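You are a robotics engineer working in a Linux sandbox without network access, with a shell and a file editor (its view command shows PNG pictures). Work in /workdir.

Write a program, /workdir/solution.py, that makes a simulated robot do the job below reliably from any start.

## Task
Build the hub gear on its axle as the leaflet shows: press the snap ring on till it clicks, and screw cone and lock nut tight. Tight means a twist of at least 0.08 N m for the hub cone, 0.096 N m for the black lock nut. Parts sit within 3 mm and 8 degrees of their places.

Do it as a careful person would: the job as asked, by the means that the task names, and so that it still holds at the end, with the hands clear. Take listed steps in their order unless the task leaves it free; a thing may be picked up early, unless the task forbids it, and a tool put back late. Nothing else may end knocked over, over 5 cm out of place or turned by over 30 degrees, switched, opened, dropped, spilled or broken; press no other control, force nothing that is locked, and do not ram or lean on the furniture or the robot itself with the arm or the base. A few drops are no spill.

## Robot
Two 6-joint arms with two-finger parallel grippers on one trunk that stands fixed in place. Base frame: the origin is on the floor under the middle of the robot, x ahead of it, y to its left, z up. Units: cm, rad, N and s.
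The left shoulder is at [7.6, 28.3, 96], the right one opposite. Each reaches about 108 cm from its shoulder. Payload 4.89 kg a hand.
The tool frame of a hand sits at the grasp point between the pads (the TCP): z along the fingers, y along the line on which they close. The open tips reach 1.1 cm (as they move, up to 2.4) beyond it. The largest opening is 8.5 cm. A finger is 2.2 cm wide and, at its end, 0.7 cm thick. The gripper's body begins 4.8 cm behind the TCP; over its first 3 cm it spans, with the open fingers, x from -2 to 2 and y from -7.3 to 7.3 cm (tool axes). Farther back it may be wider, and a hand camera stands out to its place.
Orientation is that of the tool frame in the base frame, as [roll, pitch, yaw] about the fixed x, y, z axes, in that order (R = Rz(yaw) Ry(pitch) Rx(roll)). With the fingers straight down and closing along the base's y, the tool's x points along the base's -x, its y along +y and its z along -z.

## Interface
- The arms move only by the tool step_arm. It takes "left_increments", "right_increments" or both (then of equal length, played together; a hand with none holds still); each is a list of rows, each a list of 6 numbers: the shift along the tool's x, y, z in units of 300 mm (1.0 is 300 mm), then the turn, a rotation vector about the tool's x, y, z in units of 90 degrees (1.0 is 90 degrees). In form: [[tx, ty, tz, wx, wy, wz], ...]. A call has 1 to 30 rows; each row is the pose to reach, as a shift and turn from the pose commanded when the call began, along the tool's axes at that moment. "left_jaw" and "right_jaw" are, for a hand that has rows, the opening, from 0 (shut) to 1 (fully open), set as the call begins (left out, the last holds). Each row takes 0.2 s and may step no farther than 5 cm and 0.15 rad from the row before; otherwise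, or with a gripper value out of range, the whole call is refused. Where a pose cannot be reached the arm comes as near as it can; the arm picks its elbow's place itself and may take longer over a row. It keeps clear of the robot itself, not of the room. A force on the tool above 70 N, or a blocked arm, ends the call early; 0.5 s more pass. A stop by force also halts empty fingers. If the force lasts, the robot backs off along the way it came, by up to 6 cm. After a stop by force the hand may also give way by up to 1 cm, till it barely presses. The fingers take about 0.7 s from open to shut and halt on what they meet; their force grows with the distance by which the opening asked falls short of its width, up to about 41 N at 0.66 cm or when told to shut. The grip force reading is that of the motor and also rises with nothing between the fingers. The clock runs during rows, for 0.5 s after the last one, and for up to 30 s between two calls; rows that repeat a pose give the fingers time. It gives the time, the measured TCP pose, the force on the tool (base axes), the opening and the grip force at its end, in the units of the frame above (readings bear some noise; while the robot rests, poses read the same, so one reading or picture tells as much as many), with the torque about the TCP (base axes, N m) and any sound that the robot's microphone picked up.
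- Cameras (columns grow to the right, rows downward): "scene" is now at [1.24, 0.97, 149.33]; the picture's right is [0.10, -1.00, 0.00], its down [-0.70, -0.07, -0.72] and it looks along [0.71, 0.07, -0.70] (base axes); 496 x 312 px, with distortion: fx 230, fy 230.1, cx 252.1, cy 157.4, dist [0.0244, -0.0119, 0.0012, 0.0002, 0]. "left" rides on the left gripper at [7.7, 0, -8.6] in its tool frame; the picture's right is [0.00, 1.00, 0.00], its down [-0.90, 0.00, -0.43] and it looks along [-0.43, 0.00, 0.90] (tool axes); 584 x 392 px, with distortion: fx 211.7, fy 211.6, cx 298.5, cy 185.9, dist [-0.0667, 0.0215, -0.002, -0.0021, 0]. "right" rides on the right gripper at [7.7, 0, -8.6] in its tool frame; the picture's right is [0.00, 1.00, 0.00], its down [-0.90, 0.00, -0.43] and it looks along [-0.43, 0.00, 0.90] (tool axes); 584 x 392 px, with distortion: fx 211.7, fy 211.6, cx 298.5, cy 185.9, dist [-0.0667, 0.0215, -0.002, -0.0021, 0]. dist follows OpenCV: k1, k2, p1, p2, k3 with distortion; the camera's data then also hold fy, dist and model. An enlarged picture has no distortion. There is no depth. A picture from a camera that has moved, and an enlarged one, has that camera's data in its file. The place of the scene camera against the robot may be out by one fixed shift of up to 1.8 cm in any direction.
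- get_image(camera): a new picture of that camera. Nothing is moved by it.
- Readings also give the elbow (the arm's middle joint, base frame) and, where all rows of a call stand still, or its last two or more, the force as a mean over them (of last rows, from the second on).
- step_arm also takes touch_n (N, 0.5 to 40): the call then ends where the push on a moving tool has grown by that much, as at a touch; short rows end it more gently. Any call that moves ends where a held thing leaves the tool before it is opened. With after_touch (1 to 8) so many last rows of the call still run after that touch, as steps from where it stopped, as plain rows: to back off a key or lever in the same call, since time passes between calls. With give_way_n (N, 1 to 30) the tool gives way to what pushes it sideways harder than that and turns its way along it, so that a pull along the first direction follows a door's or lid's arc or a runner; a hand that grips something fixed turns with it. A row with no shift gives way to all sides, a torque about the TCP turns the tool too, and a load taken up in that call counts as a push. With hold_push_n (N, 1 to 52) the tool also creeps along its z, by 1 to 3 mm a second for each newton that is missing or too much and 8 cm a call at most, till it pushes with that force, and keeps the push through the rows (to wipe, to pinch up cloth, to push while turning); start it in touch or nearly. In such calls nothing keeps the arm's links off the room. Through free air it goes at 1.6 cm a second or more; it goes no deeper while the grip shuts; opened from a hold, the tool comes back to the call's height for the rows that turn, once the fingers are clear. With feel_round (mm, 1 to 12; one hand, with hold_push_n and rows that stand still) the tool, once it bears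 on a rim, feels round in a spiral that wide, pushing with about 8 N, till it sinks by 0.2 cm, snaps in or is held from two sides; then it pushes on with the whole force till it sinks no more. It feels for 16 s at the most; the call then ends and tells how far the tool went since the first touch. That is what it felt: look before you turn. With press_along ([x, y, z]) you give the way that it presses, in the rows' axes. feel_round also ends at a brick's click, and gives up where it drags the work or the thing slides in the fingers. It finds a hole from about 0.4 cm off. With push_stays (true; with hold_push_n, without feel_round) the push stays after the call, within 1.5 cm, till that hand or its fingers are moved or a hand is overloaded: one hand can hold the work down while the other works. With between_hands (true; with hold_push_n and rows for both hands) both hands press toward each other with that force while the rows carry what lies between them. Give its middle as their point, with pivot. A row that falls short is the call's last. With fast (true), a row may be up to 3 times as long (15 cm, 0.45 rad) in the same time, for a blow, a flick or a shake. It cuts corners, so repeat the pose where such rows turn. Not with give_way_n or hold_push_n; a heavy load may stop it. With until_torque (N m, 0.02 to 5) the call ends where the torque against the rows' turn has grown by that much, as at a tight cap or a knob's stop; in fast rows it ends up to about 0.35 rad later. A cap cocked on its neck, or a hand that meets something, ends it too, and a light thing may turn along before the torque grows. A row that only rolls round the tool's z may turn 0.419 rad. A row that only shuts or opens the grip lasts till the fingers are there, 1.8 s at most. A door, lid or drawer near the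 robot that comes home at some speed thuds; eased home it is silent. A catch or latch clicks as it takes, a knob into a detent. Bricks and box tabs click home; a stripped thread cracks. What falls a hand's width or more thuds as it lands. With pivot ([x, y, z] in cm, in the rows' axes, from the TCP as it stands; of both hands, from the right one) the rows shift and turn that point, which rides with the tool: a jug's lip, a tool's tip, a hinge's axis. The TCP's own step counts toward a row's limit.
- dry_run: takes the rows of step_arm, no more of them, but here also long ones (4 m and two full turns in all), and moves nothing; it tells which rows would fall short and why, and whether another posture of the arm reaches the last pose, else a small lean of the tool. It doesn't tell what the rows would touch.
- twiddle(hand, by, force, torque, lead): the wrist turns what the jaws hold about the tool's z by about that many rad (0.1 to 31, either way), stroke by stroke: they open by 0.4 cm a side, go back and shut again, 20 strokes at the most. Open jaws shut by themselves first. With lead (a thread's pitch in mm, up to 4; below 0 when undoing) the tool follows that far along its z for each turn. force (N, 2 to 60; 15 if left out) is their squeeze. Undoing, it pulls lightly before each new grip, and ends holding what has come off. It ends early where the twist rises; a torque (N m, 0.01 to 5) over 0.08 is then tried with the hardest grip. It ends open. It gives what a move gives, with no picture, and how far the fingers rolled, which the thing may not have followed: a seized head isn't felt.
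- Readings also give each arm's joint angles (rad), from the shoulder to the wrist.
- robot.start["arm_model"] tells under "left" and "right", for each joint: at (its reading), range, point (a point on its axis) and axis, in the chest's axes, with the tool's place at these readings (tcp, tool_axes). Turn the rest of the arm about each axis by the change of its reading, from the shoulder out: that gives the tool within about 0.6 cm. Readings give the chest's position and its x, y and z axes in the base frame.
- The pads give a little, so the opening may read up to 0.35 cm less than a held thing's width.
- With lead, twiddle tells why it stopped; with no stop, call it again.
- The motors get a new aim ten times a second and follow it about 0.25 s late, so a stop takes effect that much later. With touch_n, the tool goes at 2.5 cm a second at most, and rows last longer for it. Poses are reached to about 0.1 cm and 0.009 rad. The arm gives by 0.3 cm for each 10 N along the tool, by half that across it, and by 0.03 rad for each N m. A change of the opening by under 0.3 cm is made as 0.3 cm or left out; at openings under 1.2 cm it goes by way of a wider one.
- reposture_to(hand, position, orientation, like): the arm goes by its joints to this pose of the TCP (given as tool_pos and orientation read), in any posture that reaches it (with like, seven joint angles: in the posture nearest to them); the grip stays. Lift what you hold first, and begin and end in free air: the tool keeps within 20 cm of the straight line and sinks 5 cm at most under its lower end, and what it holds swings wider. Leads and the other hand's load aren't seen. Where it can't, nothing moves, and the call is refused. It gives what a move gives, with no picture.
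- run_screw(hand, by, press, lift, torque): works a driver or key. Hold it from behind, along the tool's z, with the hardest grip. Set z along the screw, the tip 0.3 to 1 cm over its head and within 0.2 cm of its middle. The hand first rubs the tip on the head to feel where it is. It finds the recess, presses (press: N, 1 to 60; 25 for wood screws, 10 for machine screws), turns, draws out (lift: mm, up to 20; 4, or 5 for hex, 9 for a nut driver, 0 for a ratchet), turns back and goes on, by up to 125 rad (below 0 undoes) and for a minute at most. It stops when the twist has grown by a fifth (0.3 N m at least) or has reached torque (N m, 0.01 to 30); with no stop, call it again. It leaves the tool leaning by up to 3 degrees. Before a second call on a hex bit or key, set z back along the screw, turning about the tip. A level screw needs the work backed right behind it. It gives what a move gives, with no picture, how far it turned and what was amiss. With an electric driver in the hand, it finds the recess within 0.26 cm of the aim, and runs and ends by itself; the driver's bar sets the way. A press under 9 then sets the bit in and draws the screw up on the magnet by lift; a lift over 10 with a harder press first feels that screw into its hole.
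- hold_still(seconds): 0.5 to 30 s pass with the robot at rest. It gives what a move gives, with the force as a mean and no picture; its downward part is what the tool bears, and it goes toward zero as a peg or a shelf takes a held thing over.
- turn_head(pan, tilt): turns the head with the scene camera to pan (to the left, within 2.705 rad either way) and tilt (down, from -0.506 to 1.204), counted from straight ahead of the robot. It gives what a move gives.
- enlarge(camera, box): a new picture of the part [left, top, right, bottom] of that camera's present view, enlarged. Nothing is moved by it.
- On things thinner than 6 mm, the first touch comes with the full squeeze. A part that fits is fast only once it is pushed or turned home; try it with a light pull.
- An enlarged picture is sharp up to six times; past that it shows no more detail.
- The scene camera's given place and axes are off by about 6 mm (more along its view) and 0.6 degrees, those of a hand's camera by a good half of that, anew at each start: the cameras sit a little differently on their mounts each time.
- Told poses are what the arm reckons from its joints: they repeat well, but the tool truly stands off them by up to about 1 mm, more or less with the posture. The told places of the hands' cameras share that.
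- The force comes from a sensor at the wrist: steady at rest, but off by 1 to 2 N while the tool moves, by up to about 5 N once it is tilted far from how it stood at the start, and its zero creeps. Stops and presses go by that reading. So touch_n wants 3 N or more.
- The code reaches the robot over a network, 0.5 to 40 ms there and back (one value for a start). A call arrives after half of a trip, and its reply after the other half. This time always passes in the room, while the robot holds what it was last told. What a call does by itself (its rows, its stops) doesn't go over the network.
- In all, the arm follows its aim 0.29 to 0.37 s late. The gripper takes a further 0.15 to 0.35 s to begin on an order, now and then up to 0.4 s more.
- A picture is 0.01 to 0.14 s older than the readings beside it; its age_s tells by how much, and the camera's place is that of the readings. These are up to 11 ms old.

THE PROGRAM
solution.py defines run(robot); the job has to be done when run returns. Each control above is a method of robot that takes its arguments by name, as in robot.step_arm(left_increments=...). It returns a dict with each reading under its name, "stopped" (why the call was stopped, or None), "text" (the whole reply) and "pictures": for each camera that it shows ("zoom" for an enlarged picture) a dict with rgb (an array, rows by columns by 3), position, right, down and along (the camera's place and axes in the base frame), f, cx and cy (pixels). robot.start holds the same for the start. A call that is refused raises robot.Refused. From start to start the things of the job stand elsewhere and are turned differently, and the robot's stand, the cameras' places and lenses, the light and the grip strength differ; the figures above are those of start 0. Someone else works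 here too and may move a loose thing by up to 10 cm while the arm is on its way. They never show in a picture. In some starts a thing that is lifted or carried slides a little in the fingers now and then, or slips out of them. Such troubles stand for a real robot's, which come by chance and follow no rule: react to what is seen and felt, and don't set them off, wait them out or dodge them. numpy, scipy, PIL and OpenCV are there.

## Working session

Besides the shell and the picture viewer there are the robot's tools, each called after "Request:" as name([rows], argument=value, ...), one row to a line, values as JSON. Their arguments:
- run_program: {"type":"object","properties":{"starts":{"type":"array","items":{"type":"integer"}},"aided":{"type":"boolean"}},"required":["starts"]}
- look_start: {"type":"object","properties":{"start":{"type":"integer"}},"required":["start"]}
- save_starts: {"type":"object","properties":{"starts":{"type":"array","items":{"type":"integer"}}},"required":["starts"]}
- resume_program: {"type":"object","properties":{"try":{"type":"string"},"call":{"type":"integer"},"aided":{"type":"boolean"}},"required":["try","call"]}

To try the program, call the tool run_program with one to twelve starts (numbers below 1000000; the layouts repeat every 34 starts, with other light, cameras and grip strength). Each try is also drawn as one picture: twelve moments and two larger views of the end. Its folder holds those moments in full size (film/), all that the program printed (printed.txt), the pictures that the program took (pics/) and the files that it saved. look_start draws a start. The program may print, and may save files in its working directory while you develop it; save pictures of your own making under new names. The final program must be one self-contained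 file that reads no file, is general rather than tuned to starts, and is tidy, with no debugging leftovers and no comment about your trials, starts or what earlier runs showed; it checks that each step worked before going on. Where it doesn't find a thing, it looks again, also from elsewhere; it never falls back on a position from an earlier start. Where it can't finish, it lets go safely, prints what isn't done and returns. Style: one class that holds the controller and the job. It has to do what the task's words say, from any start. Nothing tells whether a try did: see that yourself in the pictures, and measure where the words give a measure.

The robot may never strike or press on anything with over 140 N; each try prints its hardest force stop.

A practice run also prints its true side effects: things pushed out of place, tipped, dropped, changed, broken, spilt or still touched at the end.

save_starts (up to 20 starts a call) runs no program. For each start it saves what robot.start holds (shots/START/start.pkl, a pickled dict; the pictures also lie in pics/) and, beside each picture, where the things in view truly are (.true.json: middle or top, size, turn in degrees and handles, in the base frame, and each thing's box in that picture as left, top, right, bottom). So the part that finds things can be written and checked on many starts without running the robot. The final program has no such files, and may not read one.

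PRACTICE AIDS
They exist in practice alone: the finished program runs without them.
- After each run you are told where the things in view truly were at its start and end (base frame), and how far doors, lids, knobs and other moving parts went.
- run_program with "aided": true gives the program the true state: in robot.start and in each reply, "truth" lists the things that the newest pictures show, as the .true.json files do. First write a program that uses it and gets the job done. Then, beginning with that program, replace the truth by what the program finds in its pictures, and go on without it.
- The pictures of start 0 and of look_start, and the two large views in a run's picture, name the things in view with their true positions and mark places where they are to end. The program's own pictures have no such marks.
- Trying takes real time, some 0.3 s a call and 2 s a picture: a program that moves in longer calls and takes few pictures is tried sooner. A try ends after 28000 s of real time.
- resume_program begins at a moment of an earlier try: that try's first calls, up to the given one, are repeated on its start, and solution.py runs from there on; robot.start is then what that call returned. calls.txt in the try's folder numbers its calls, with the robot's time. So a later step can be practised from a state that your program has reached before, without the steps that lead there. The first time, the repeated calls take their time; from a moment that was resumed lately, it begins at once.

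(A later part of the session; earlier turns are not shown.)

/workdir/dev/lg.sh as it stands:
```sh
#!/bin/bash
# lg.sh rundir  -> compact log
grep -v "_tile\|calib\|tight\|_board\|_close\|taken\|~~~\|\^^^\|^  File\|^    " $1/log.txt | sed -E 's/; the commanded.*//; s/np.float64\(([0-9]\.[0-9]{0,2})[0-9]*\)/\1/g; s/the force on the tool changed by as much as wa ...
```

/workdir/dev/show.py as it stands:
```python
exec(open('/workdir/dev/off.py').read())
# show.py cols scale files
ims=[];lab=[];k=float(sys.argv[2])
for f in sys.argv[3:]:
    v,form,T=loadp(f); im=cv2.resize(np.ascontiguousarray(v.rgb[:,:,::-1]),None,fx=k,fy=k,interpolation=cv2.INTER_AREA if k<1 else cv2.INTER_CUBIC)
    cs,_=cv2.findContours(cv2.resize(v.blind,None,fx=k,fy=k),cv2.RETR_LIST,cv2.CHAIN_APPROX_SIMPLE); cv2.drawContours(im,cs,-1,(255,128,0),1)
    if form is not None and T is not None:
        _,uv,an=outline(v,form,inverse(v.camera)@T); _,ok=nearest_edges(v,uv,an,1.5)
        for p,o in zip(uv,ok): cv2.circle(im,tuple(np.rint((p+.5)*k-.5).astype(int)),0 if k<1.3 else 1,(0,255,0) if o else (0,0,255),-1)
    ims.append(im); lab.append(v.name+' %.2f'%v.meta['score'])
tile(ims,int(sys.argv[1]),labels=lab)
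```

```bash
cd /workdir && cat src/a_geom.py src/b_shapes.py src/d_vision.py
```

```text
"""Builds the hub gear on its axle, part by part, in the order of the leaflet.

Lengths are in cm, angles in rad. A pose is a 4 x 4 matrix. The frame of a part has its origin
in the middle of its underside and z along its bore.
"""
from contextlib import suppress
from functools import cache
from itertools import combinations, product
from types import SimpleNamespace as Record

import cv2
import numpy as np
from scipy.optimize import least_squares
from scipy.spatial import cKDTree
from scipy.spatial.transform import Rotation

UP = np.array([0.0, 0.0, 1.0])
HANDS = ("left", "right")
WIDE = (8, 8, 8, 5, 5, 3, 3, 2, 2, 1.5, 1.5)


# ---------------------------------------------------------------- poses

def unit(v):
    v = np.asarray(v, float)
    return v / np.maximum(np.linalg.norm(v, axis=-1, keepdims=True), 1e-9)


def wrap(angle, period=2 * np.pi):
    return (angle + period / 2) % period - period / 2


def pose(shift=(0, 0, 0), turn=(0, 0, 0)):
    T = np.eye(4)
    T[:3, :3] = cv2.Rodrigues(np.asarray(turn, float))[0]
    T[:3, 3] = shift
    return T


def inverse(T):
    out = np.eye(4)
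    out[:3, :3] = T[:3, :3].T
    out[:3, 3] = -T[:3, 3] @ T[:3, :3]
    return out


def apply(T, points):
    return np.asarray(points, float) @ T[:3, :3].T + T[:3, 3]


def shifted(T, by):
    return pose(by) @ T


def placed(T, position):
    return shifted(T, np.asarray(position, float) - T[:3, 3])


def turn_of(T):
    return Rotation.from_matrix(T[:3, :3]).as_rotvec()


def blend(a, b, share):
    step = inverse(a) @ b
    return a @ pose(share * step[:3, 3], share * turn_of(step))


def apart(a, b):
    """How far two poses differ; a turn counts by its way at a radius of 8."""
    step = inverse(a) @ b
    return np.linalg.norm(np.r_[step[:3, 3], 8 * turn_of(step)])


def yaw_of(T):
    return np.arctan2(T[1, 0] - T[0, 1], T[0, 0] + T[1, 1])


def lean_of(T):
    return np.arccos(np.clip(T[2, 2], -1, 1))


def upright(T):
    return pose(T[:3, 3], UP * yaw_of(T))


def around(radius, angles):
    return np.column_stack([radius * np.cos(angles), radius * np.sin(angles)])


# ---------------------------------------------------------------- shapes of the parts

def path(corners, closed=True, spacing=0.1):
    """Points and tangents along straight edges, kept off the corners."""
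    corners = np.asarray(corners, float)
    ends = np.roll(corners, -1, 0) if closed else corners[1:]
    rows = []
    for a, b in zip(corners, ends):
        count = max(1, int(np.linalg.norm(b - a) / spacing))
        rows += [[*(a + (b - a) * (i + 0.7) / (count + 0.4)), *unit(b - a)] for i in range(count)]
    return np.array(rows)


def circle(radius, z, centre=(0, 0), gap=0.0):
    """Points and tangents along a level circle; a gap of that half angle faces -y."""
    count = int(min(14 + 24 * radius, 56))
    a = gap - np.pi / 2 + (np.arange(count) + 0.5) * 2 * (np.pi - gap) / count
    return np.column_stack([around(radius, a) + centre, np.full(count, z),
                            -np.sin(a), np.cos(a), np.zeros(count)])


def circles(*pairs):
    return [circle(radius, z) for radius, z in pairs]


def level(outline, z):
    return np.column_stack([outline, np.full(len(outline), z)])


def teeth(count, root, tip, foot, crest, phase=0.0):
    """Outline of a toothed wheel; foot and crest are a tooth's half widths as parts of the pitch."""
    steps = np.arange(count)[:, None] + [-foot, -crest, crest, foot]
    return around(np.tile([root, tip, tip, root], count), phase + steps.ravel() * 2 * np.pi / count)


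def hexagon(flats, z0, z1):
    outline = around(flats / np.sqrt(3), np.arange(6) * np.pi / 3)
    posts = [path([[*p, z0], [*p, z1]], False) for p in outline]
    return np.vstack([path(level(outline, z0)), path(level(outline, z1)), *posts])


def tube(inner, outer, z0, z1, centre=(0, 0), smooth=True):
    """A solid that hides what is behind it; a smooth one also shows its two side lines."""
    return [inner, outer, z0, z1, *centre, smooth]


def shape(tubes, edges, fold=0, wire=0.0, side_on=None):
    """fold is the number of like turns about the bore, 0 for a part that is round.
    With wire, the edges are the middle line of a wire of that radius.
    side_on is the shape that stands in for this one where it is seen from the side."""
    tubes = np.array(tubes, float)
    return Record(tubes=tubes, edges=np.vstack(edges), fold=fold, wire=wire, side_on=side_on, hull=hull_points(tubes),
                  radius=(tubes[:, 1] + np.hypot(*tubes[:, 4:6].T)).max(), height=tubes[:, 3].max())


def turned(rings, tubes=(), edges=(), fold=0):
    """A shape of stacked, chamfered rings (inner, outer, z0, z1), with further tubes and edges."""
    pairs = []
    for inner, outer, z0, z1 in rings:
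        pairs += [(outer - 0.04, z1), (outer, z1 - 0.04), (outer - 0.01, z0 + 0.02),
                  (inner + 0.07, z1), (inner, z1 - 0.07), (inner + 0.02, z0 + 0.04)]
    return shape([*(tube(*ring) for ring in rings), *tubes], [*circles(*pairs), *edges], fold)


def hidden(tubes, points, eye):
    """Which points the tubes hide from the eye, all in the tubes' frame."""
    skin = 0.04
    ray = (eye - points)[:, None]
    rise = np.where(np.abs(ray[..., 2]) < 1e-6, 1e-6, ray[..., 2])
    low = (tubes[:, 2] + skin - points[:, 2:]) / rise
    high = (tubes[:, 3] - skin - points[:, 2:]) / rise
    t0, t1 = np.maximum(np.minimum(low, high), 0), np.minimum(np.maximum(low, high), 1)
    start = points[:, None, :2] - tubes[:, 4:6]
    a, b, c = (ray[..., :2] ** 2).sum(-1) + 1e-9, (start * ray[..., :2]).sum(-1), (start ** 2).sum(-1)
    nearest, first, last = (a * t * t + 2 * b * t + c for t in (np.clip(-b / a, t0, t1), t0, t1))
    return ((t0 < t1) & (tubes[:, 0] < tubes[:, 1]) & (nearest < (tubes[:, 1] - skin) ** 2)
            & (np.maximum(first, last) > (tubes[:, 0] + skin) ** 2)).any(1)


def seen_edges(form, eye):
    """The points and tangents of a shape that show as edges from the eye (in the shape's frame)."""
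    if form.side_on and abs(unit(eye)[2]) < 0.55:
        form = form.side_on
    rows = [form.edges]
    if form.wire:
        across = unit(np.cross(eye - form.edges[:, :3], form.edges[:, 3:]))
        rows = [form.edges + np.pad(side * form.wire * across, ((0, 0), (0, 3))) for side in (-1, 1)]
    for _, radius, z0, z1, x, y, smooth in form.tubes:
        distance = np.hypot(eye[0] - x, eye[1] - y)
        count = min(25, int((z1 - z0) * distance / np.linalg.norm(eye - [x, y, z1]) / (0.06 + 0.05 * radius)))
        if smooth and count and distance > 1.3 * radius:
            heights = z0 + (np.arange(count) + 0.5) * (z1 - z0) / count
            sides = np.arctan2(eye[1] - y, eye[0] - x) + np.arccos(radius / distance) * np.array([-1, 1])
            rows += [[[x + dx, y + dy, z, 0, 0, 1] for z in heights] for dx, dy in around(radius, sides)]
    rows = np.vstack(rows)
    end_on = np.abs((unit(eye - rows[:, :3]) * rows[:, 3:]).sum(1)) > 0.96
    return rows[~end_on & ~hidden(form.tubes, rows[:, :3], eye)]


def joined(members):
    """One shape from upright (shape, pose) pairs."""
    tubes, edges = [], []
    for form, T in members:
        moved = form.tubes.copy()
        moved[:, 2:4] += T[2, 3]
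        moved[:, 4:6] = apply(T, level(moved[:, 4:6], 0))[:, :2]
        tubes += list(moved)
        edges.append(np.hstack([apply(T, form.edges[:, :3]), form.edges[:, 3:] @ T[:3, :3].T]))
    return shape(tubes, edges)


def hull_points(tubes):
    """Points on the walls and tops of tubes."""
    points = []
    for inner, outer, z0, z1, x, y, _ in tubes:
        rings = [(outer, z) for z in np.linspace(z0, z1, int((z1 - z0) / 0.4) + 2)]
        rings += [(r, z1) for r in np.arange(outer - 0.6, inner - 0.01, -0.6)]
        for radius, z in rings:
            angles = np.linspace(0, 2 * np.pi, int(10 + 11 * radius), endpoint=False)
            points.append(level(around(radius, angles) + [x, y], z))
    return np.vstack(points)


# ---------------------------------------------------------------- pictures

def find_edges(rgb, blur=1.0):
    """Sub-pixel edge points of a picture and the angles of their normals."""
    image = cv2.GaussianBlur(np.sqrt(rgb.astype(np.float32) + 10), (0, 0), blur)
    gx, gy = (cv2.Scharr(image, cv2.CV_32F, *order) / 32 for order in ((1, 0), (0, 1)))
    xx, yy, xy = (gx * gx).sum(2), (gy * gy).sum(2), (gx * gy).sum(2)
    angle = 0.5 * np.arctan2(2 * xy, xx - yy)
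    strength = np.sqrt(np.hypot(xx - yy, 2 * xy))
    v, u = np.indices(strength.shape, dtype=np.float32)
    du, dv = np.cos(angle), np.sin(angle)
    far_back, back, on, far_on = (
        cv2.remap(strength, u + k * du, v + k * dv, cv2.INTER_LINEAR, borderMode=cv2.BORDER_REPLICATE)
        for k in (-3, -1, 1, 3))
    grain = max(1.4 * np.percentile(strength, 30), 0.02)
    ridge = (strength > back) & (strength >= on) & (strength > 2.0 * grain + np.minimum(far_back, far_on))
    _, labels, stats, _ = cv2.connectedComponentsWithStats(ridge.astype(np.uint8))
    ridge &= (stats[labels, cv2.CC_STAT_AREA] >= 8) | (strength > 7 * grain)
    step = 0.5 * (back - on)[ridge] / (back + on - 2 * strength)[ridge]
    return np.column_stack([u[ridge] + step * du[ridge], v[ridge] + step * dv[ridge]]), angle[ridge]


def make_view(picture, fix, offset):
    """A picture without distortion, with its edges and its camera's told and corrected pose."""
    rgb = np.ascontiguousarray(picture["rgb"], np.uint8)
    f, cx, cy = picture["f"], picture["cx"], picture["cy"]
    if picture.get("dist") is not None:
        lens = np.array([[f, 0, cx], [0, picture.get("fy", f), cy], [0, 0, 1]])
        ideal = np.array([[f, 0, cx], [0, f, cy], [0, 0, 1]])
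        maps = cv2.initUndistortRectifyMap(lens, np.array(picture["dist"], float), None, ideal,
                                           rgb.shape[1::-1], cv2.CV_32FC1)
        rgb = cv2.remap(rgb, *maps, cv2.INTER_CUBIC, borderMode=cv2.BORDER_REPLICATE)
    told = shifted(told_camera(picture), offset)
    points, angles = find_edges(rgb)
    return Record(rgb=rgb, f=f, centre=np.array([cx, cy]) - 0.5, size=np.array(rgb.shape[1::-1]), told=told,
                  camera=told @ fix, points=points, angles=angles, blind=np.zeros(rgb.shape[:2], np.uint8),
                  screens=[], trees={}, maps={})


def told_camera(picture):
    axes = np.column_stack([picture["right"], picture["down"], picture["along"]])
    return pose(picture["position"], Rotation.from_matrix(axes).as_rotvec())


def pixels(view, points):
    """Where points given in the camera's frame lie in the picture."""
    return view.f * points[..., :2] / np.maximum(points[..., 2:], 0.3) + view.centre


def project(view, points):
    return pixels(view, apply(inverse(view.camera), points))


def on_plane(view, uv, z):
    """The points at height z that lie at these pixels."""
    flat = (np.asarray(uv, float) - view.centre) / view.f
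    rays = flat @ view.camera[:3, :2].T + view.camera[:3, 2]
    return view.camera[:3, 3] + rays * (z - view.camera[2, 3]) / np.minimum(rays[..., 2:], -1e-3)


def in_sight(view, uv):
    inside = ((uv > 3) & (uv < view.size - 4)).all(-1)
    u, v = np.clip(np.rint(uv), 0, view.size - 1).astype(int).T
    return inside & (view.blind[v, u] == 0)


def outline(view, form, relative):
    """The edges of a shape at a pose in the camera's frame: points, pixels and their normals' angles."""
    rows = seen_edges(form, inverse(relative)[:3, 3])
    points = apply(relative, rows[:, :3])
    uv = pixels(view, points)
    keep = in_sight(view, uv)
    for other, T in view.screens:
        into = inverse(T) @ view.camera
        keep &= ~hidden(other.tubes, apply(into, points), into[:3, 3])
    rows, uv = rows[keep], uv[keep]
    along = pixels(view, apply(relative, rows[:, :3] + 0.01 * rows[:, 3:])) - uv
    return rows[:, :3], uv, np.arctan2(along[:, 0], -along[:, 1])


def nearest_edges(view, uv, angles, reach):
    """For each pixel the nearest edge point that runs the same way, and whether one lies within reach."""
    def keyed(where, angle):
        return np.column_stack([where, around(1.3 * reach, 2 * angle)])

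    if not len(uv) or not len(view.points):
        return uv, np.zeros(len(uv), bool)
    if reach not in view.trees:
        view.trees[reach] = cKDTree(keyed(view.points, view.angles))
    distance, index = view.trees[reach].query(keyed(uv, angles), distance_upper_bound=reach)
    found = np.isfinite(distance)
    return view.points[np.where(found, index, 0)], found


def edge_maps(view, cell):
    """Per direction, a coarse picture of how near an edge of that direction is."""
    if cell not in view.maps:
        width, height = view.size // cell + 2
        u, v = np.clip(np.rint(view.points / cell), 0, None).astype(int).T
        maps = []
        for k in range(12):
            mine = np.abs(wrap(view.angles - k * np.pi / 12, np.pi)) < 0.3
            free = np.ones((height, width), np.uint8)
            free[v[mine], u[mine]] = 0
            near = np.exp(-0.4 * np.minimum(cv2.distanceTransform(free, cv2.DIST_L2, 3), 9) ** 2)
            maps.append(near - 0.7 * cv2.blur(near, (13, 13)))
        view.maps[cell] = np.array(maps)
    return view.maps[cell]


def all_round(angles, counts):
    """The sum of counts for edges at these angles, lessened as they run one way: a straight line counts nothing."""
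    return np.sqrt(np.abs(counts.sum(-1) ** 2 - np.abs(counts @ np.exp(2j * angles)) ** 2))


def slide(view, form, T, span, cell=2, count=1):
    """Slides a shape's outline up to span pixels over a picture; gives the best (score, pose) pairs."""
    _, uv, angles = outline(view, form, inverse(view.camera) @ T)
    if len(uv) < 10:
        return []
    chosen = np.linspace(0, len(uv) - 1, min(len(uv), 120)).astype(int)
    maps, n = edge_maps(view, cell), int(span / cell) + 1
    sums = np.zeros((12, 2 * n + 1, 2 * n + 1), np.float32)
    directions = np.rint(angles[chosen] * 12 / np.pi).astype(int) % 12
    for (u, v), k in zip(np.rint(uv[chosen] / cell).astype(int).tolist(), directions.tolist()):
        patch = maps[k, max(v - n, 0):v + n + 1, max(u - n, 0):u + n + 1]
        top, left = max(n - v, 0), max(n - u, 0)
        sums[k, top:top + patch.shape[0], left:left + patch.shape[1]] += patch
    total = all_round(np.arange(12) * np.pi / 12, np.maximum(sums, 0).transpose(1, 2, 0))
    middle = apply(T, [0, 0, form.height / 2])
    found = []
    for _ in range(count):
        v, u = np.unravel_index(total.argmax(), total.shape)
        there = on_plane(view, project(view, middle) + cell * np.array([u - n, v - n]), middle[2])
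        found.append((total[v, u] / len(chosen), shifted(T, there - middle)))
        total[max(v - 2, 0):v + 3, max(u - 2, 0):u + 3] = -np.inf
    return found


def fit(sightings, slack, reaches=(5, 5, 3, 3, 2, 2, 1.5, 1.5)):
    """Finds the numbers x that lay outlines on edges.

    sightings(x) lists (view, shape, pose in the camera's frame); slack is how far each x may well be from 0.
    """
    slack = np.asarray(slack, float)
    x, free = np.zeros(len(slack)), np.flatnonzero(slack)
    for reach in reaches:
        nudged = [sightings(x + 1e-4 * np.eye(len(x))[i]) for i in free]
        normal, pull = np.diag(slack[free] ** -2.0), -x[free] / slack[free] ** 2
        for k, (view, form, relative) in enumerate(sightings(x)):
            points, uv, angles = outline(view, form, relative)
            edge, found = nearest_edges(view, uv, angles, reach)
            points, uv, across = points[found], uv[found], around(1, angles[found])
            miss = ((edge[found] - uv) * across).sum(1)
            slope = np.column_stack([((pixels(view, apply(other[k][2], points)) - uv) * across).sum(1) / 1e-4
                                     for other in nudged])
            weight = 0.3 / (1 + (miss / (0.35 * reach)) ** 2) / reach
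            normal += slope.T @ (slope * weight[:, None])
            pull += slope.T @ (miss * weight)
        x[free] += np.linalg.solve(normal, pull)
    return x


def match(sightings):
    """The share of the outlines that lies on edges; it is less where hardly any of them show."""
    matched = shown = whole = 0.0
    for view, form, relative in sightings:
        _, uv, angles = outline(view, form, relative)
        matched += all_round(angles, nearest_edges(view, uv, angles, 1.5)[1])
        shown += all_round(angles, np.ones(len(angles)))
        whole += len(seen_edges(form, inverse(relative)[:3, 3]))
    return matched / max(shown, 0.3 * whole, 20)


def ranked(found):
    return sorted(found, key=lambda pair: -pair[0])


def best(found):
    return ranked(found)[0]


def nudge(T, x, height=0.0):
    """A pose shifted by x[:3] and turned by x[3:] about the point at this height on its own z."""
    middle = apply(T, [0, 0, height])
    return pose(middle + x[:3], x[3:6]) @ shifted(T, -middle)


def settle(views, form, T, slack, **options):
    """Refines a part's pose in some views; gives (match, pose)."""
    def sightings(x):
        return [(view, form, inverse(view.camera) @ nudge(T, x, form.height / 2)) for view in views]

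    x = fit(sightings, slack, **options)
    return match(sightings(x)), nudge(T, x, form.height / 2)


def kept_in_range(view, form, T, guess):
    """One view tells the distance of a small part poorly: moves its pose along the ray toward the guess."""
    middle = apply(T, UP * form.height / 2)
    ray = unit(middle - view.camera[:3, 3])
    weights, trust = ray / np.square([0.08, 0.08, 0.12]), (form.radius / (0.14 + 3 * form.wire)) ** 2
    return shifted(T, ray * (weights @ (apply(guess, UP * form.height / 2) - middle)) / (weights @ ray + trust))


def locate(views, form, guess, slack, span=0.4):
    """Finds a shape within span of a guessed pose; gives (match, pose)."""
    scale = views[0].f / apply(inverse(views[0].camera), guess[:3, 3])[2]
    cell = int(np.clip(scale / 22, 2, 5))
    starts = [guess] + [T for _, T in slide(views[0], form, guess, span * scale, cell, count=2)]
    reaches = (2.5 * cell, 2.5 * cell, 1.5 * cell, 1.5 * cell, cell, cell, 2, 1.5)
    return best(settle(views, form, T, slack, reaches=reaches) for T in starts)
```

```bash
cd /workdir && dev/lg.sh runs/024_start1 | uniq -f2 | grep -n "carrier plate" | head -5; dev/lg.sh runs/024_start1 | uniq -f2 | awk '/PLAN carrier plate/{f=1} /PLAN gear ring/{f=0} f' | cut -c1-230 | head -90; cat dev/final.py; cat dev/build.sh
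```

```text
69:191 STATE carrier plate
70:191 PLAN carrier plate right lean 0 cost 0.0 gap 0.60 drop 0.0 spare 4.4
115:245 TROUBLE the carrier plate does not go on 
118:257 PLAN carrier plate right lean 0 cost 0.1 gap 0.63 drop 0.0 spare 4.3
161:310 TROUBLE the carrier plate does not go on 
191 PLAN carrier plate right lean 0 cost 0.0 gap 0.60 drop 0.0 spare 4.4
193 042_pre_carrier_plate 0.58 [0.05 0.04 0. ]
195 down [-0.03 0.02 0.03] [-0.1 0.3 0.6]
197 grip 4.4 46.9 [-0.2 0. 0.9]
199 043_held_carrier_plate 0.63 [-0.07 0.01 0.02 ] [-0.02 -0.16 -0.42] TRUE [-3.82 10.12] z [4.3 5.2] yaw -0 tilt 0
201 044_held_carrier_plate 0.66 [0.00 0.02 -0.00] [-0.00 -0.12 0.19] TRUE [1.18 1.14] z [14.5 15.4] yaw -1 tilt 0
202 045_guide_planet_carrier 0.48 [0.00 -0.00 0.00] -0.08
204 >> step_arm ["stopped in row 29 (right hand): touch
204 sunk 0.34 0.04 [6.62, 0.67] [0.00 -0.00] [-0.4 0.2 1.2] TRUE [-0.04 0.02] z [6.6 7.5] yaw -1 tilt 1
205 pushed 0.32 [0.00 -0.00] [-1.8 -0.3 6. ] TRUE [-0.04 0.02] z [6.6 7.5] yaw -1 tilt 1
206 046_stuck 0
208 >> step_arm ["stopped in row 7 (right hand): touch
208 sunk 0.35 0.04 [6.62, 0.67] [0.00 0.01] [-0.4 0.2 1.4] TRUE [-0.04 0.02] z [6.6 7.5] yaw -1 tilt 1
209 pushed 0.33 [-0.00 0.01] [-1.7 -0.3 5.8] TRUE [-0.04 0.02] z [6.6 7.5] yaw -1 tilt 1
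210 047_stuck 0
213 048_held_carrier_plate 0.66 [-0.01 -0.01 0.03] [-0.04 0.73 0.11] TRUE [1.2 1.04] z [14.4 15.5] yaw -1 tilt 1
214 049_guide_planet_carrier 0.47 [0.02 -0.00 0.01 ] -0.08
216 >> step_arm ["stopped in row 11 (right hand): touch
216 sunk 6.50 0.14 [6.62, 0.67] [0.03 0.04] [0. 0.3 0.2] TRUE [0.04 0.13] z [12.6 13.8] yaw -1 tilt 3
217 pushed 0.35 [-0.02 -0.00] [-0.8 -0.1 4. ] TRUE [-0.04 0.02] z [6.5 7.6] yaw -1 tilt 3
218 pushed 0.34 [-0.02 -0.00] [-2.5 -0.2 7.9] TRUE [-0.04 0.02] z [6.5 7.6] yaw -2 tilt 2
219 050_stuck 0
221 >> step_arm ["stopped in row 4 (right hand): touch
221 sunk 0.54 0.14 [6.62, 0.67] [-0.14 -0.01] [-4.7 -0.8 0.2] TRUE [-0.04 0.02] z [6.7 7.8] yaw -2 tilt 3
222 pushed 0.37 [-0.13 -0.01] [-8.8 -1.3 4.5] TRUE [0.04 0.13] z [6.5 7.6] yaw -2 tilt 2
223 051_stuck 0
225 >> step_arm ["stopped in row 7 (right hand): touch
225 sunk 0.36 0.14 [6.62, 0.67] [0.13 0.00] [0. 0.1 1. ] TRUE [0.04 0.13] z [6.6 7.6] yaw -1 tilt 1
226 pushed 0.36 [0.13 0.01] [-0.8 -0.2 4.3] TRUE [0.04 0.13] z [6.6 7.6] yaw -1 tilt 1
227 052_stuck 0
230 053_held_carrier_plate 0.63 [0.00 0.01 0.05 ] [0.10 1.18 -0.09] TRUE [1.1 1.03] z [14.3 15.3] yaw -2 tilt 2
231 054_guide_planet_carrier 0.44 [0.04 0. 0.00] 0.04
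233 >> step_arm ["stopped in row 26 (right hand): touch
233 sunk 0.45 0.14 [6.62, 0.67] [-0.02 0.02] [-0.4 0.6 0.9] TRUE [0.04 0.13] z [6.6 7.6] yaw -1 tilt 1
234 pushed 0.42 [-0.02 0.02] [-1.6 0.1 6. ] TRUE [0.04 0.13] z [6.6 7.5] yaw -1 tilt 1
235 055_stuck 0
237 >> step_arm ["stopped in row 3 (right hand): touch
237 sunk 0.62 0.14 [6.62, 0.67] [-0.02 -0.09] [-0.4 -0.2 0.1] TRUE [0.04 0.13] z [6.8 7.8] yaw -2 tilt 1
238 pushed 0.39 [-0.02 -0.10] [-0.4 0.2 4.1] TRUE [0.04 0.13] z [6.6 7.5] yaw -2 tilt 1
239 pushed 0.39 [-0.01 -0.09] [-2.8 -2.8 9.4] TRUE [0.04 0.13] z [6.6 7.5] yaw -1 tilt 1
240 056_stuck 0
242 >> step_arm ["stopped in row 5 (right hand): touch
242 sunk 0.41 0.14 [6.62, 0.67] [-0.02 0.12] [-0.8 0.6 0.2] TRUE [0.06 0.03] z [6.6 7.6] yaw -1 tilt 1
243 pushed 0.40 [-0.02 0.11] [-4.5 1.5 6.1] TRUE [0.06 0.03] z [6.6 7.5] yaw -1 tilt 1
244 057_stuck 0
245 TROUBLE the carrier plate does not go on 
246 ASIDE [-3.81 10.1 0.8 ] 1.40 180.0
257 058_find_carrier_plate 0.75 [-3.77 10.12 0.83] 0.0
257 PLAN carrier plate right lean 0 cost 0.1 gap 0.63 drop 0.0 spare 4.3
259 061_pre_carrier_plate 0.68 [-0.01 0.01 0. ]
261 down [0.02 -0.06 -0.00] [-0.1 0.2 0.5]
263 grip 4.4 47.0 [0.1 0.2 0.7]
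265 062_held_carrier_plate 0.68 [0.01 -0.06 -0.02] [-0.13 -0.63 0.12] TRUE [-3.82 10.12] z [4.2 5.1] yaw 149 tilt 0
267 063_held_carrier_plate 0.62 [-0.02 -0.03 0.01] [0.03 0.21 -0.37] TRUE [1.2 1.04] z [14.5 15.4] yaw 178 tilt 1
268 064_guide_planet_carrier 0.48 [0.02 -0.02 0.01 ] 0.17
270 sunk 0.28 0.04 [6.62, 0.67] [-0.02 -0.01] [-1.1 -0.2 4.1] TRUE [0.06 0.03] z [6.5 7.5] yaw 179 tilt 1
271 pushed 0.28 [-0.02 -0.01] [-0.6 -0.2 4.5] TRUE [0.06 0.03] z [6.5 7.5] yaw 179 tilt 1
272 065_stuck 0
274 >> step_arm ["stopped in row 8 (right hand): touch
274 sunk 0.29 0.04 [6.62, 0.67] [-0.04 0.00] [-0.9 -0.1 0.9] TRUE [0.04 0.13] z [6.5 7.5] yaw 179 tilt 1
275 pushed 0.27 [-0.04 0.00] [-1.5 -0.3 4.4] TRUE [0.04 0.13] z [6.5 7.5] yaw 179 tilt 1
276 066_stuck 0
279 067_held_carrier_plate 0.68 [-0.07 0.02 0.02] [-0.00 0.85 0.15] TRUE [1.2 1.04] z [14.3 15.3] yaw 179 tilt 1
280 068_guide_planet_carrier 0.53 [-0.03 0.00 0.00] -0.09
282 >> step_arm ["stopped in row 10 (right hand): touch
282 sunk 6.51 0.04 [6.62, 0.67] [-0.00 -0.03] [-0.5 0.5 1. ] TRUE [0.06 0.03] z [12.7 13.7] yaw 179 tilt 1
283 pushed 0.32 [-0.07 -0.04] [-1. -0.3 4.2] TRUE [0.06 0.03] z [6.5 7.6] yaw 179 tilt 2
284 pushed 0.31 [-0.06 -0.00] [-6.2 -0.9 10.2] TRUE [0.04 0.13] z [6.5 7.5] yaw 179 tilt 2
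285 069_stuck 0
287 >> step_arm ["stopped in row 6 (right hand): touch
287 sunk 0.33 0.04 [6.62, 0.67] [-0.19 -0. ] [-3.4 -0.2 1.8] TRUE [0.04 0.13] z [6.5 7.6] yaw 179 tilt 2
288 pushed 0.32 [-0.16 0.00] [-7.7 -1.3 6.9] TRUE [0.04 0.13] z [6.5 7.5] yaw 178 tilt 1
289 070_stuck 0
291 >> step_arm ["stopped in row 6 (right hand): touch
291 sunk 0.30 0.04 [6.62, 0.67] [0.14 -0.02] [-0.3 0.1 1.7] TRUE [0.06 0.03] z [6.6 7.5] yaw 178 tilt 0
292 pushed 0.29 [0.15 -0.02] [-1.1 -0.3 6.1] TRUE [0.06 0.03] z [6.6 7.5] yaw 178 tilt 0
293 071_stuck 0
296 072_held_carrier_plate 0.64 [0.04 -0.00 0.04] [0.08 -0.01 -0.04] TRUE [1.3 1.06] z [14.3 15.2] yaw 179 tilt 1
297 073_guide_planet_carrier 0.45 [0.06 0.00 0.00] -0.07
299 >> step_arm ["stopped in row 27 (right hand): touch
299 sunk 0.36 0.04 [6.62, 0.67] [-0.05 -0.02] [-0.2 0.2 1.7] TRUE [0.06 0.03] z [6.5 7.5] yaw 179 tilt 1
300 pushed 0.35 [-0.05 -0.02] [-1. -0.2 6. ] TRUE [0.06 0.03] z [6.5 7.5] yaw 179 tilt 1
301 074_stuck 0
303 >> step_arm ["stopped in row 7 (right hand): touch
303 sunk 0.38 0.04 [6.62, 0.67] [-0.03 -0.12] [-0.3 0.1 0.9] TRUE [0.04 0.13] z [6.6 7.6] yaw 178 tilt 1
304 pushed 0.35 [-0.02 -0.13] [-1.8 -0.8 5.7] TRUE [0.04 0.13] z [6.5 7.5] yaw 178 tilt 1
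305 075_stuck 0
307 >> step_arm ["stopped in row 8 (right hand): touch
307 sunk 0.35 0.04 [6.62, 0.67] [-0.03 0.08] [-0.4 0.7 1.4] TRUE [0.06 0.03] z [6.5 7.5] yaw 178 tilt 1
308 pushed 0.34 [-0.03 0.07] [-1.2 2.7 5.5] TRUE [0.06 0.03] z [6.5 7.5] yaw 178 tilt 1
# builds the clean solution.py from src/
import glob,re,sys,py_compile
out=[]
for f in sorted(glob.glob('/workdir/src/[a-h]_*.py')):
    for l in open(f):
        if re.search(r'self\.(log|note|snapshot|truth)\(',l) or l.rstrip().endswith('#dev'): continue
        out.append(l)
s=''.join(out).rstrip()+'\n\n\ndef run(robot):\n    HubBuilder(robot).build()\n'
s=re.sub(r'\n+(# -{20,})',r'\n\n\n\1',s)
s=re.sub(r'\n{3,}(    )',r'\n\n\1',s)
dst=sys.argv[1] if len(sys.argv)>1 else '/workdir/solution.py'
open(dst,'w').write(s); py_compile.compile(dst,doraise=True)
for n,l in enumerate(s.split('\n'),1):
    if len(l)>120: print('LONG',n,len(l),l.strip()[:70])
print(len(s.split('\n')),'lines')
#!/bin/bash
# build.sh main.py [statefile]
cd /workdir
cat src/[a-y]_*.py dev/hooks.py > solution.py
if [ -n "$2" ]; then echo "STATE = $(cat $2)" >> solution.py; else echo "STATE = None" >> solution.py; fi
cat $1 >> solution.py
python3 -m py_compile solution.py
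```

```bash
cd /workdir && dev/lg.sh runs/024_start1 | uniq -f2 | head -69 | grep -v pre_ | cut -c1-200 | tail -50;  dev/lg.sh runs/024_start1 | uniq -f2 | sed -n 161,200p | cut -c1-200
```

```text
85 008_held_planet_carrier 0.55 [-0.00 0.02 -0.04] [0.07 -0.37 -0.58] TRUE [2.35 2.05] z [14.4 17.2] yaw -0 tilt 1
86 009_guide_axle 0.83 [-0.03 0.03 0.01] 0.0
88 sunk 1.84 1.84 [8.7] [0.04 -0.02] [0.6 0.2 -1.2] TRUE [-0.04 0.02] z [6. 8.9] yaw -0 tilt 1
94 010_after_planet_carrier 0.68 [-0.00 -0.00 0.02] [0. 0. -1.73] TRUE [-0.06 0.11] z [4.2 6.9] yaw -2 tilt 0
94 STATE sun gear
94 PLAN sun gear left lean 10 cost 1.8 gap 0.26 drop 1.5 spare 2.7
99 down [-0.04 -0.03 -0.00] [0.3 -0.3 0.2]
101 grip 1.48 48.7 [0.4 -0.2 0.3]
103 013_held_sun_gear 0.81 [0.02 -0.05 -0.01] [0.52 0.30 0.53] TRUE [4.21 17.09] z [3.8 4.8] yaw -0 tilt 0
105 014_held_sun_gear 0.77 [0.00 0.01 -0.05 ] [-1.53 -0.24 -0.89] TRUE [0.85 -1.05] z [14.5 15.5] yaw -23 tilt 1
106 015_guide_axle 0.88 [0.01 -0.00 0.01] 0.0
108 sunk 1.52 1.54 [7.63] [0.02 -0.00] [0.3 -0.3 -0.1] TRUE [-0.06 0.11] z [6.8 7.9] yaw -22 tilt 1
114 016_after_sun_gear 0.75 [-0.02 0.02 0.03] [0. 0. 0.42] TRUE [-0.06 0.11] z [5.3 6.3] yaw -22 tilt 0
114 STATE planet gear 1
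114 PLAN planet gear 1 right lean 0 cost 0.5 gap 0.41 drop 0.0 spare 2.7
119 down [-0.01 0.02 -0.01] [-0.2 0.1 0.7]
121 grip 1.48 48.4 [-0.3 0.3 0.9]
123 019_held_planet_gear_1 0.83 [0.00 0.00 0.03 ] [-0.18 -0.35 0.13] TRUE [-10.29 8.19] z [3.9 4.9] yaw -0 tilt 0
125 020_held_planet_gear_1 0.81 [-0.02 0.01 -0.02] [0.19 0.12 0.15] TRUE [1.1 1.03] z [14.4 15.5] yaw -1 tilt 0
126 021_guide_planet_carrier 0.53 [0.02 0.01 0.00] -0.31
128 sunk 0.02 0.04 [1.68] [0.02 0.05 ] [-0.1 0.4 0.5] TRUE [1.08 1.12] z [5.3 6.3] yaw -2 tilt 0
134 022_after_planet_gear_1 0.58 [0.01 0.02 0.02] [0. 0. -0.84] TRUE [1.08 1.12] z [5.3 6.3] yaw -2 tilt 0
134 STATE planet gear 2
134 PLAN planet gear 2 right lean 0 cost 0.5 gap 0.41 drop 0.0 spare 4.5
138 down [0.02 -0.04 -0.02] [-0.5 0. 0.6]
140 grip 1.52 49.1 [-0.2 0.2 0.8]
142 025_held_planet_gear_2 0.83 [-0.01 -0.06 0.00] [0.08 0.69 0.19] TRUE [-10.23 13.17] z [3.9 4.9] yaw -0 tilt 0
144 026_held_planet_gear_2 0.85 [0.00 -0.01 0.01 ] [-0.06 -0.19 0.01 ] TRUE [0.85 -1.05] z [14.5 15.5] yaw -70 tilt 1
145 027_guide_planet_carrier 0.53 [-0.01 0.00 0.01 ] -0.08
147 sunk 0.05 0.04 [1.68] [-0.00 -0.00] [-0.1 0.1 1.1] TRUE [-1.07 1.26] z [5.3 6.3] yaw -70 tilt 0
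153 028_after_planet_gear_2 0.81 [0.01 0.01 0.07] [0. 0. -0.13] TRUE [-1.07 1.26] z [5.3 6.3] yaw -70 tilt 0
153 STATE planet gear 3
153 PLAN planet gear 3 right lean 0 cost 0.4 gap 0.41 drop 0.0 spare 6.0
157 down [0.08 -0.01 0.01] [-0.5 0.2 0.6]
159 grip 1.52 49.0 [-0.4 0.2 0.5]
161 031_held_planet_gear_3 0.84 [-0.01 -0.01 -0.01] [0.11 0.30 0.18] TRUE [-10.18 18.15] z [3.9 4.9] yaw -0 tilt 0
163 032_held_planet_gear_3 0.79 [0.02 -0.01 0.03] [0.06 -0.66 -0.00] TRUE [1.14 0.83] z [14.5 15.6] yaw 20 tilt 1
164 033_guide_planet_carrier 0.53 [0.04 -0.01 0.01 ] -0.23
166 sunk 0.12 0.14 [1.68] [0.00 0.02] [-0.2 0.6 0.6] TRUE [-1.19 -0.99] z [5.4 6.4] yaw 20 tilt 0
172 034_after_planet_gear_3 0.82 [-0.01 -0.00 0.03] [0. 0. 0.23] TRUE [-1.19 -0.99] z [5.3 6.3] yaw 21 tilt 0
172 STATE planet gear 4
172 PLAN planet gear 4 right lean 5 cost 1.3 gap 0.41 drop 0.2 spare 4.2
176 down [-0.05 -0.00 0.04] [-0.1 0.6 0.2]
178 grip 1.48 48.7 [0.2 0.8 0.4]
180 037_held_planet_gear_4 0.85 [-0.00 -0.03 0.01] [0.41 -0.49 0.11] TRUE [-10.21 23.02] z [3.9 4.9] yaw -0 tilt 0
182 038_held_planet_gear_4 0.84 [0.00 0.00 0.00] [0.13 0.30 0.30] TRUE [1.07 -1.11] z [14.4 15.4] yaw -92 tilt 1
183 039_guide_planet_carrier 0.54 [-0.03 0.02 0.01] 0.76
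185 sunk 0.19 0.24 [1.68] [0.05 -0.00] [-0.1 0.1 0.8] TRUE [1.07 -1.11] z [5.4 6.4] yaw -92 tilt 1
191 040_after_planet_gear_4 0.51 [0.01 -0.01 0.02] [0. 0. -0.99] TRUE [1.07 -1.11] z [5.3 6.3] yaw -92 tilt 0
191 STATE carrier plate
310 TROUBLE the carrier plate does not go on 
311 ASIDE [-3.81 10.1 0.8 ] 0.32 180.0
320 077_stand 0.62 [0.10 -0.00 0. ] 0.49
326 079_find_carrier_plate 0.72 [-3.73 10.07 0.85] 0.0
326 PLAN carrier plate right lean 0 cost 0.1 gap 0.65 drop 0.0 spare 4.3
328 082_pre_carrier_plate 0.69 [-0.02 0.00 0. ]
330 down [-0.01 0.02 0.01 ] [0.2 -0.3 1. ]
332 grip 4.4 46.8 [0. 0. 1.2]
334 083_held_carrier_plate 0.67 [0.00 0. 0.02] [-0.17 -0.29 -0.02] TRUE [-3.82 10.12] z [4.3 5.2] yaw -29 tilt 0
336 084_held_carrier_plate 0.65 [-0.01 0.00 0.00] [0.00 0.18 -0. ] TRUE [1.63 0.31] z [14.5 15.4] yaw -91 tilt 0
337 085_guide_planet_carrier 0.48 [-0.01 -0.01 0.01] 0.01
339 sunk 0.07 0.04 [6.62, 0.67] [-0.04 0.01] [-3.3 -0.1 3.6] TRUE [0.04 0.13] z [6.3 7.2] yaw -91 tilt 0
346 086_after_carrier_plate 0.61 [-0.01 0.04 0.12] [0. 0. 0.06] TRUE [0.04 0.13] z [6.3 7.2] yaw -91 tilt 0
346 STATE gear ring
354 088_find_gear_ring 0.82 [9.05 27.20 -0.39] 16.89
354 PLAN gear ring left lean 30 cost 2.4 gap 0.61 drop 0.0 spare 5.9
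356 091_pre_gear_ring 0.84 [0.02 0.01 0. ]
358 down [0.00 -0.07 -0.00] [1.3 0.1 0.1]
360 grip 5.62 46.8 [1.5 -0.2 0. ]
362 092_held_gear_ring 0.82 [-0.03 -0.08 -0.01] [-0.06 0.75 0. ] TRUE [9.51 27.55] z [2. 6.3] yaw -62 tilt 17
364 093_held_gear_ring 0.95 [0.00 0.04 0.02] [-0.04 -0.00 -0. ] TRUE [0.28 -1.25] z [14.4 16.7] yaw -123 tilt 0
365 094_guide_carrier_plate 0.71 [0. -0.03 -0.01] 0.05
367 sunk 0.08 0.04 [1.0] [0.04 -0.03] [1. -0.1 -0.3] TRUE [0.15 0.05] z [5.3 7.5] yaw -123 tilt 0
373 095_after_gear_ring 0.82 [0.06 -0.02 0.06] [0. 0. 0.] TRUE [0.15 0.05] z [5.3 7.5] yaw -123 tilt 0
373 STATE clutch
373 PLAN clutch left lean 10 cost 1.0 gap 0.43 drop 0.0 spare 2.6
375 097_pre_clutch 0.68 [0.02 0.00 0. ]
377 down [-0.01 0.02 -0.04] [1.2 -0.1 0. ]
379 grip 3.0 47.0 [0.9 0. 0. ]
381 098_held_clutch 0.81 [0.00 0.02 -0.04] [0.24 -0.29 -0.01] TRUE [-3.16 17.44] z [4. 4.9] yaw -0 tilt 0
383 099_held_clutch 0.79 [0.01 0. -0.00] [-0.09 -0.06 -0.09] TRUE [1.44 0.27] z [14.5 15.4] yaw -2 tilt 0
384 100_guide_axle 0.82 [0.06 0.03 0.01] 0.0
386 sunk 0.04 0.04 [5.71] [-0.02 -0.02] [1.2 -0.1 -0.1] TRUE [0.06 0.03] z [7.3 8.2] yaw -2 tilt 0
392 101_after_clutch 0.61 [-0.00 -0.05 -0.01] [0. 0. -0.26] TRUE [0.06 0.03] z [7.2 8.1] yaw -2 tilt 0
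392 STATE clutch spring
398 103_find_clutch_spring 0.59 [-8.08 1.93 -0.02] 0.0
398 PLAN clutch spring right lean 0 cost 0.3 gap 0.48 drop 0.0 spare 4.1
402 106_pre_clutch_spring 0.70 [0.08 0.02 0. ]
404 down [-0.01 0.01 -0.02] [0.4 0.2 1.5]
406 grip 1.44 49.0 [0.4 0.6 1.4]
```

```bash
cd /workdir && python3 dev/show.py 2 1 runs/024_start1/046_stuck.pkl runs/024_start1/045_guide*.pkl runs/024_start1/065_stuck.pkl runs/024_start1/064_guide*.pkl; ls runs/024_start1 | head -50 | tr '\n' ' '
```

```text
001_board.pkl 002_close.pkl 003_find_planet_carrier.pkl 004_find_planet_carrier.pkl 005_find_planet_carrier.pkl 006_pre_planet_carrier.pkl 007_held_planet_carrier.pkl 008_held_planet_carrier.pkl 009_guide_axle.pkl 010_after_planet_carrier.pkl 011_after_planet_carrier.pkl 012_pre_sun_gear.pkl 013_held_sun_gear.pkl 014_held_sun_gear.pkl 015_guide_axle.pkl 016_after_sun_gear.pkl 017_after_sun_gear.pkl 018_pre_planet_gear_1.pkl 019_held_planet_gear_1.pkl 020_held_planet_gear_1.pkl 021_guide_planet_carrier.pkl 022_after_planet_gear_1.pkl 023_after_planet_gear_1.pkl 024_pre_planet_gear_2.pkl 025_held_planet_gear_2.pkl 026_held_planet_gear_2.pkl 027_guide_planet_carrier.pkl 028_after_planet_gear_2.pkl 029_after_planet_gear_2.pkl 030_pre_planet_gear_3.pkl 031_held_planet_gear_3.pkl 032_held_planet_gear_3.pkl 033_guide_planet_carrier.pkl 034_after_planet_gear_3.pkl 035_after_planet_gear_3.pkl 036_pre_planet_gear_4.pkl 037_held_planet_gear_4.pkl 038_held_planet_gear_4.pkl 039_guide_planet_carrier.pkl 040_after_planet_gear_4.pkl 041_after_planet_gear_4.pkl 042_pre_carrier_plate.pkl 043_held_carrier_plate.pkl 044_held_carrier_plate.pkl 045_guide_planet_carrier.pkl 046_stuck.pkl 047_stuck.pkl 048_held_carrier_plate.pkl 049_guide_planet_carrier.pkl 050_stuck.pkl 
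```

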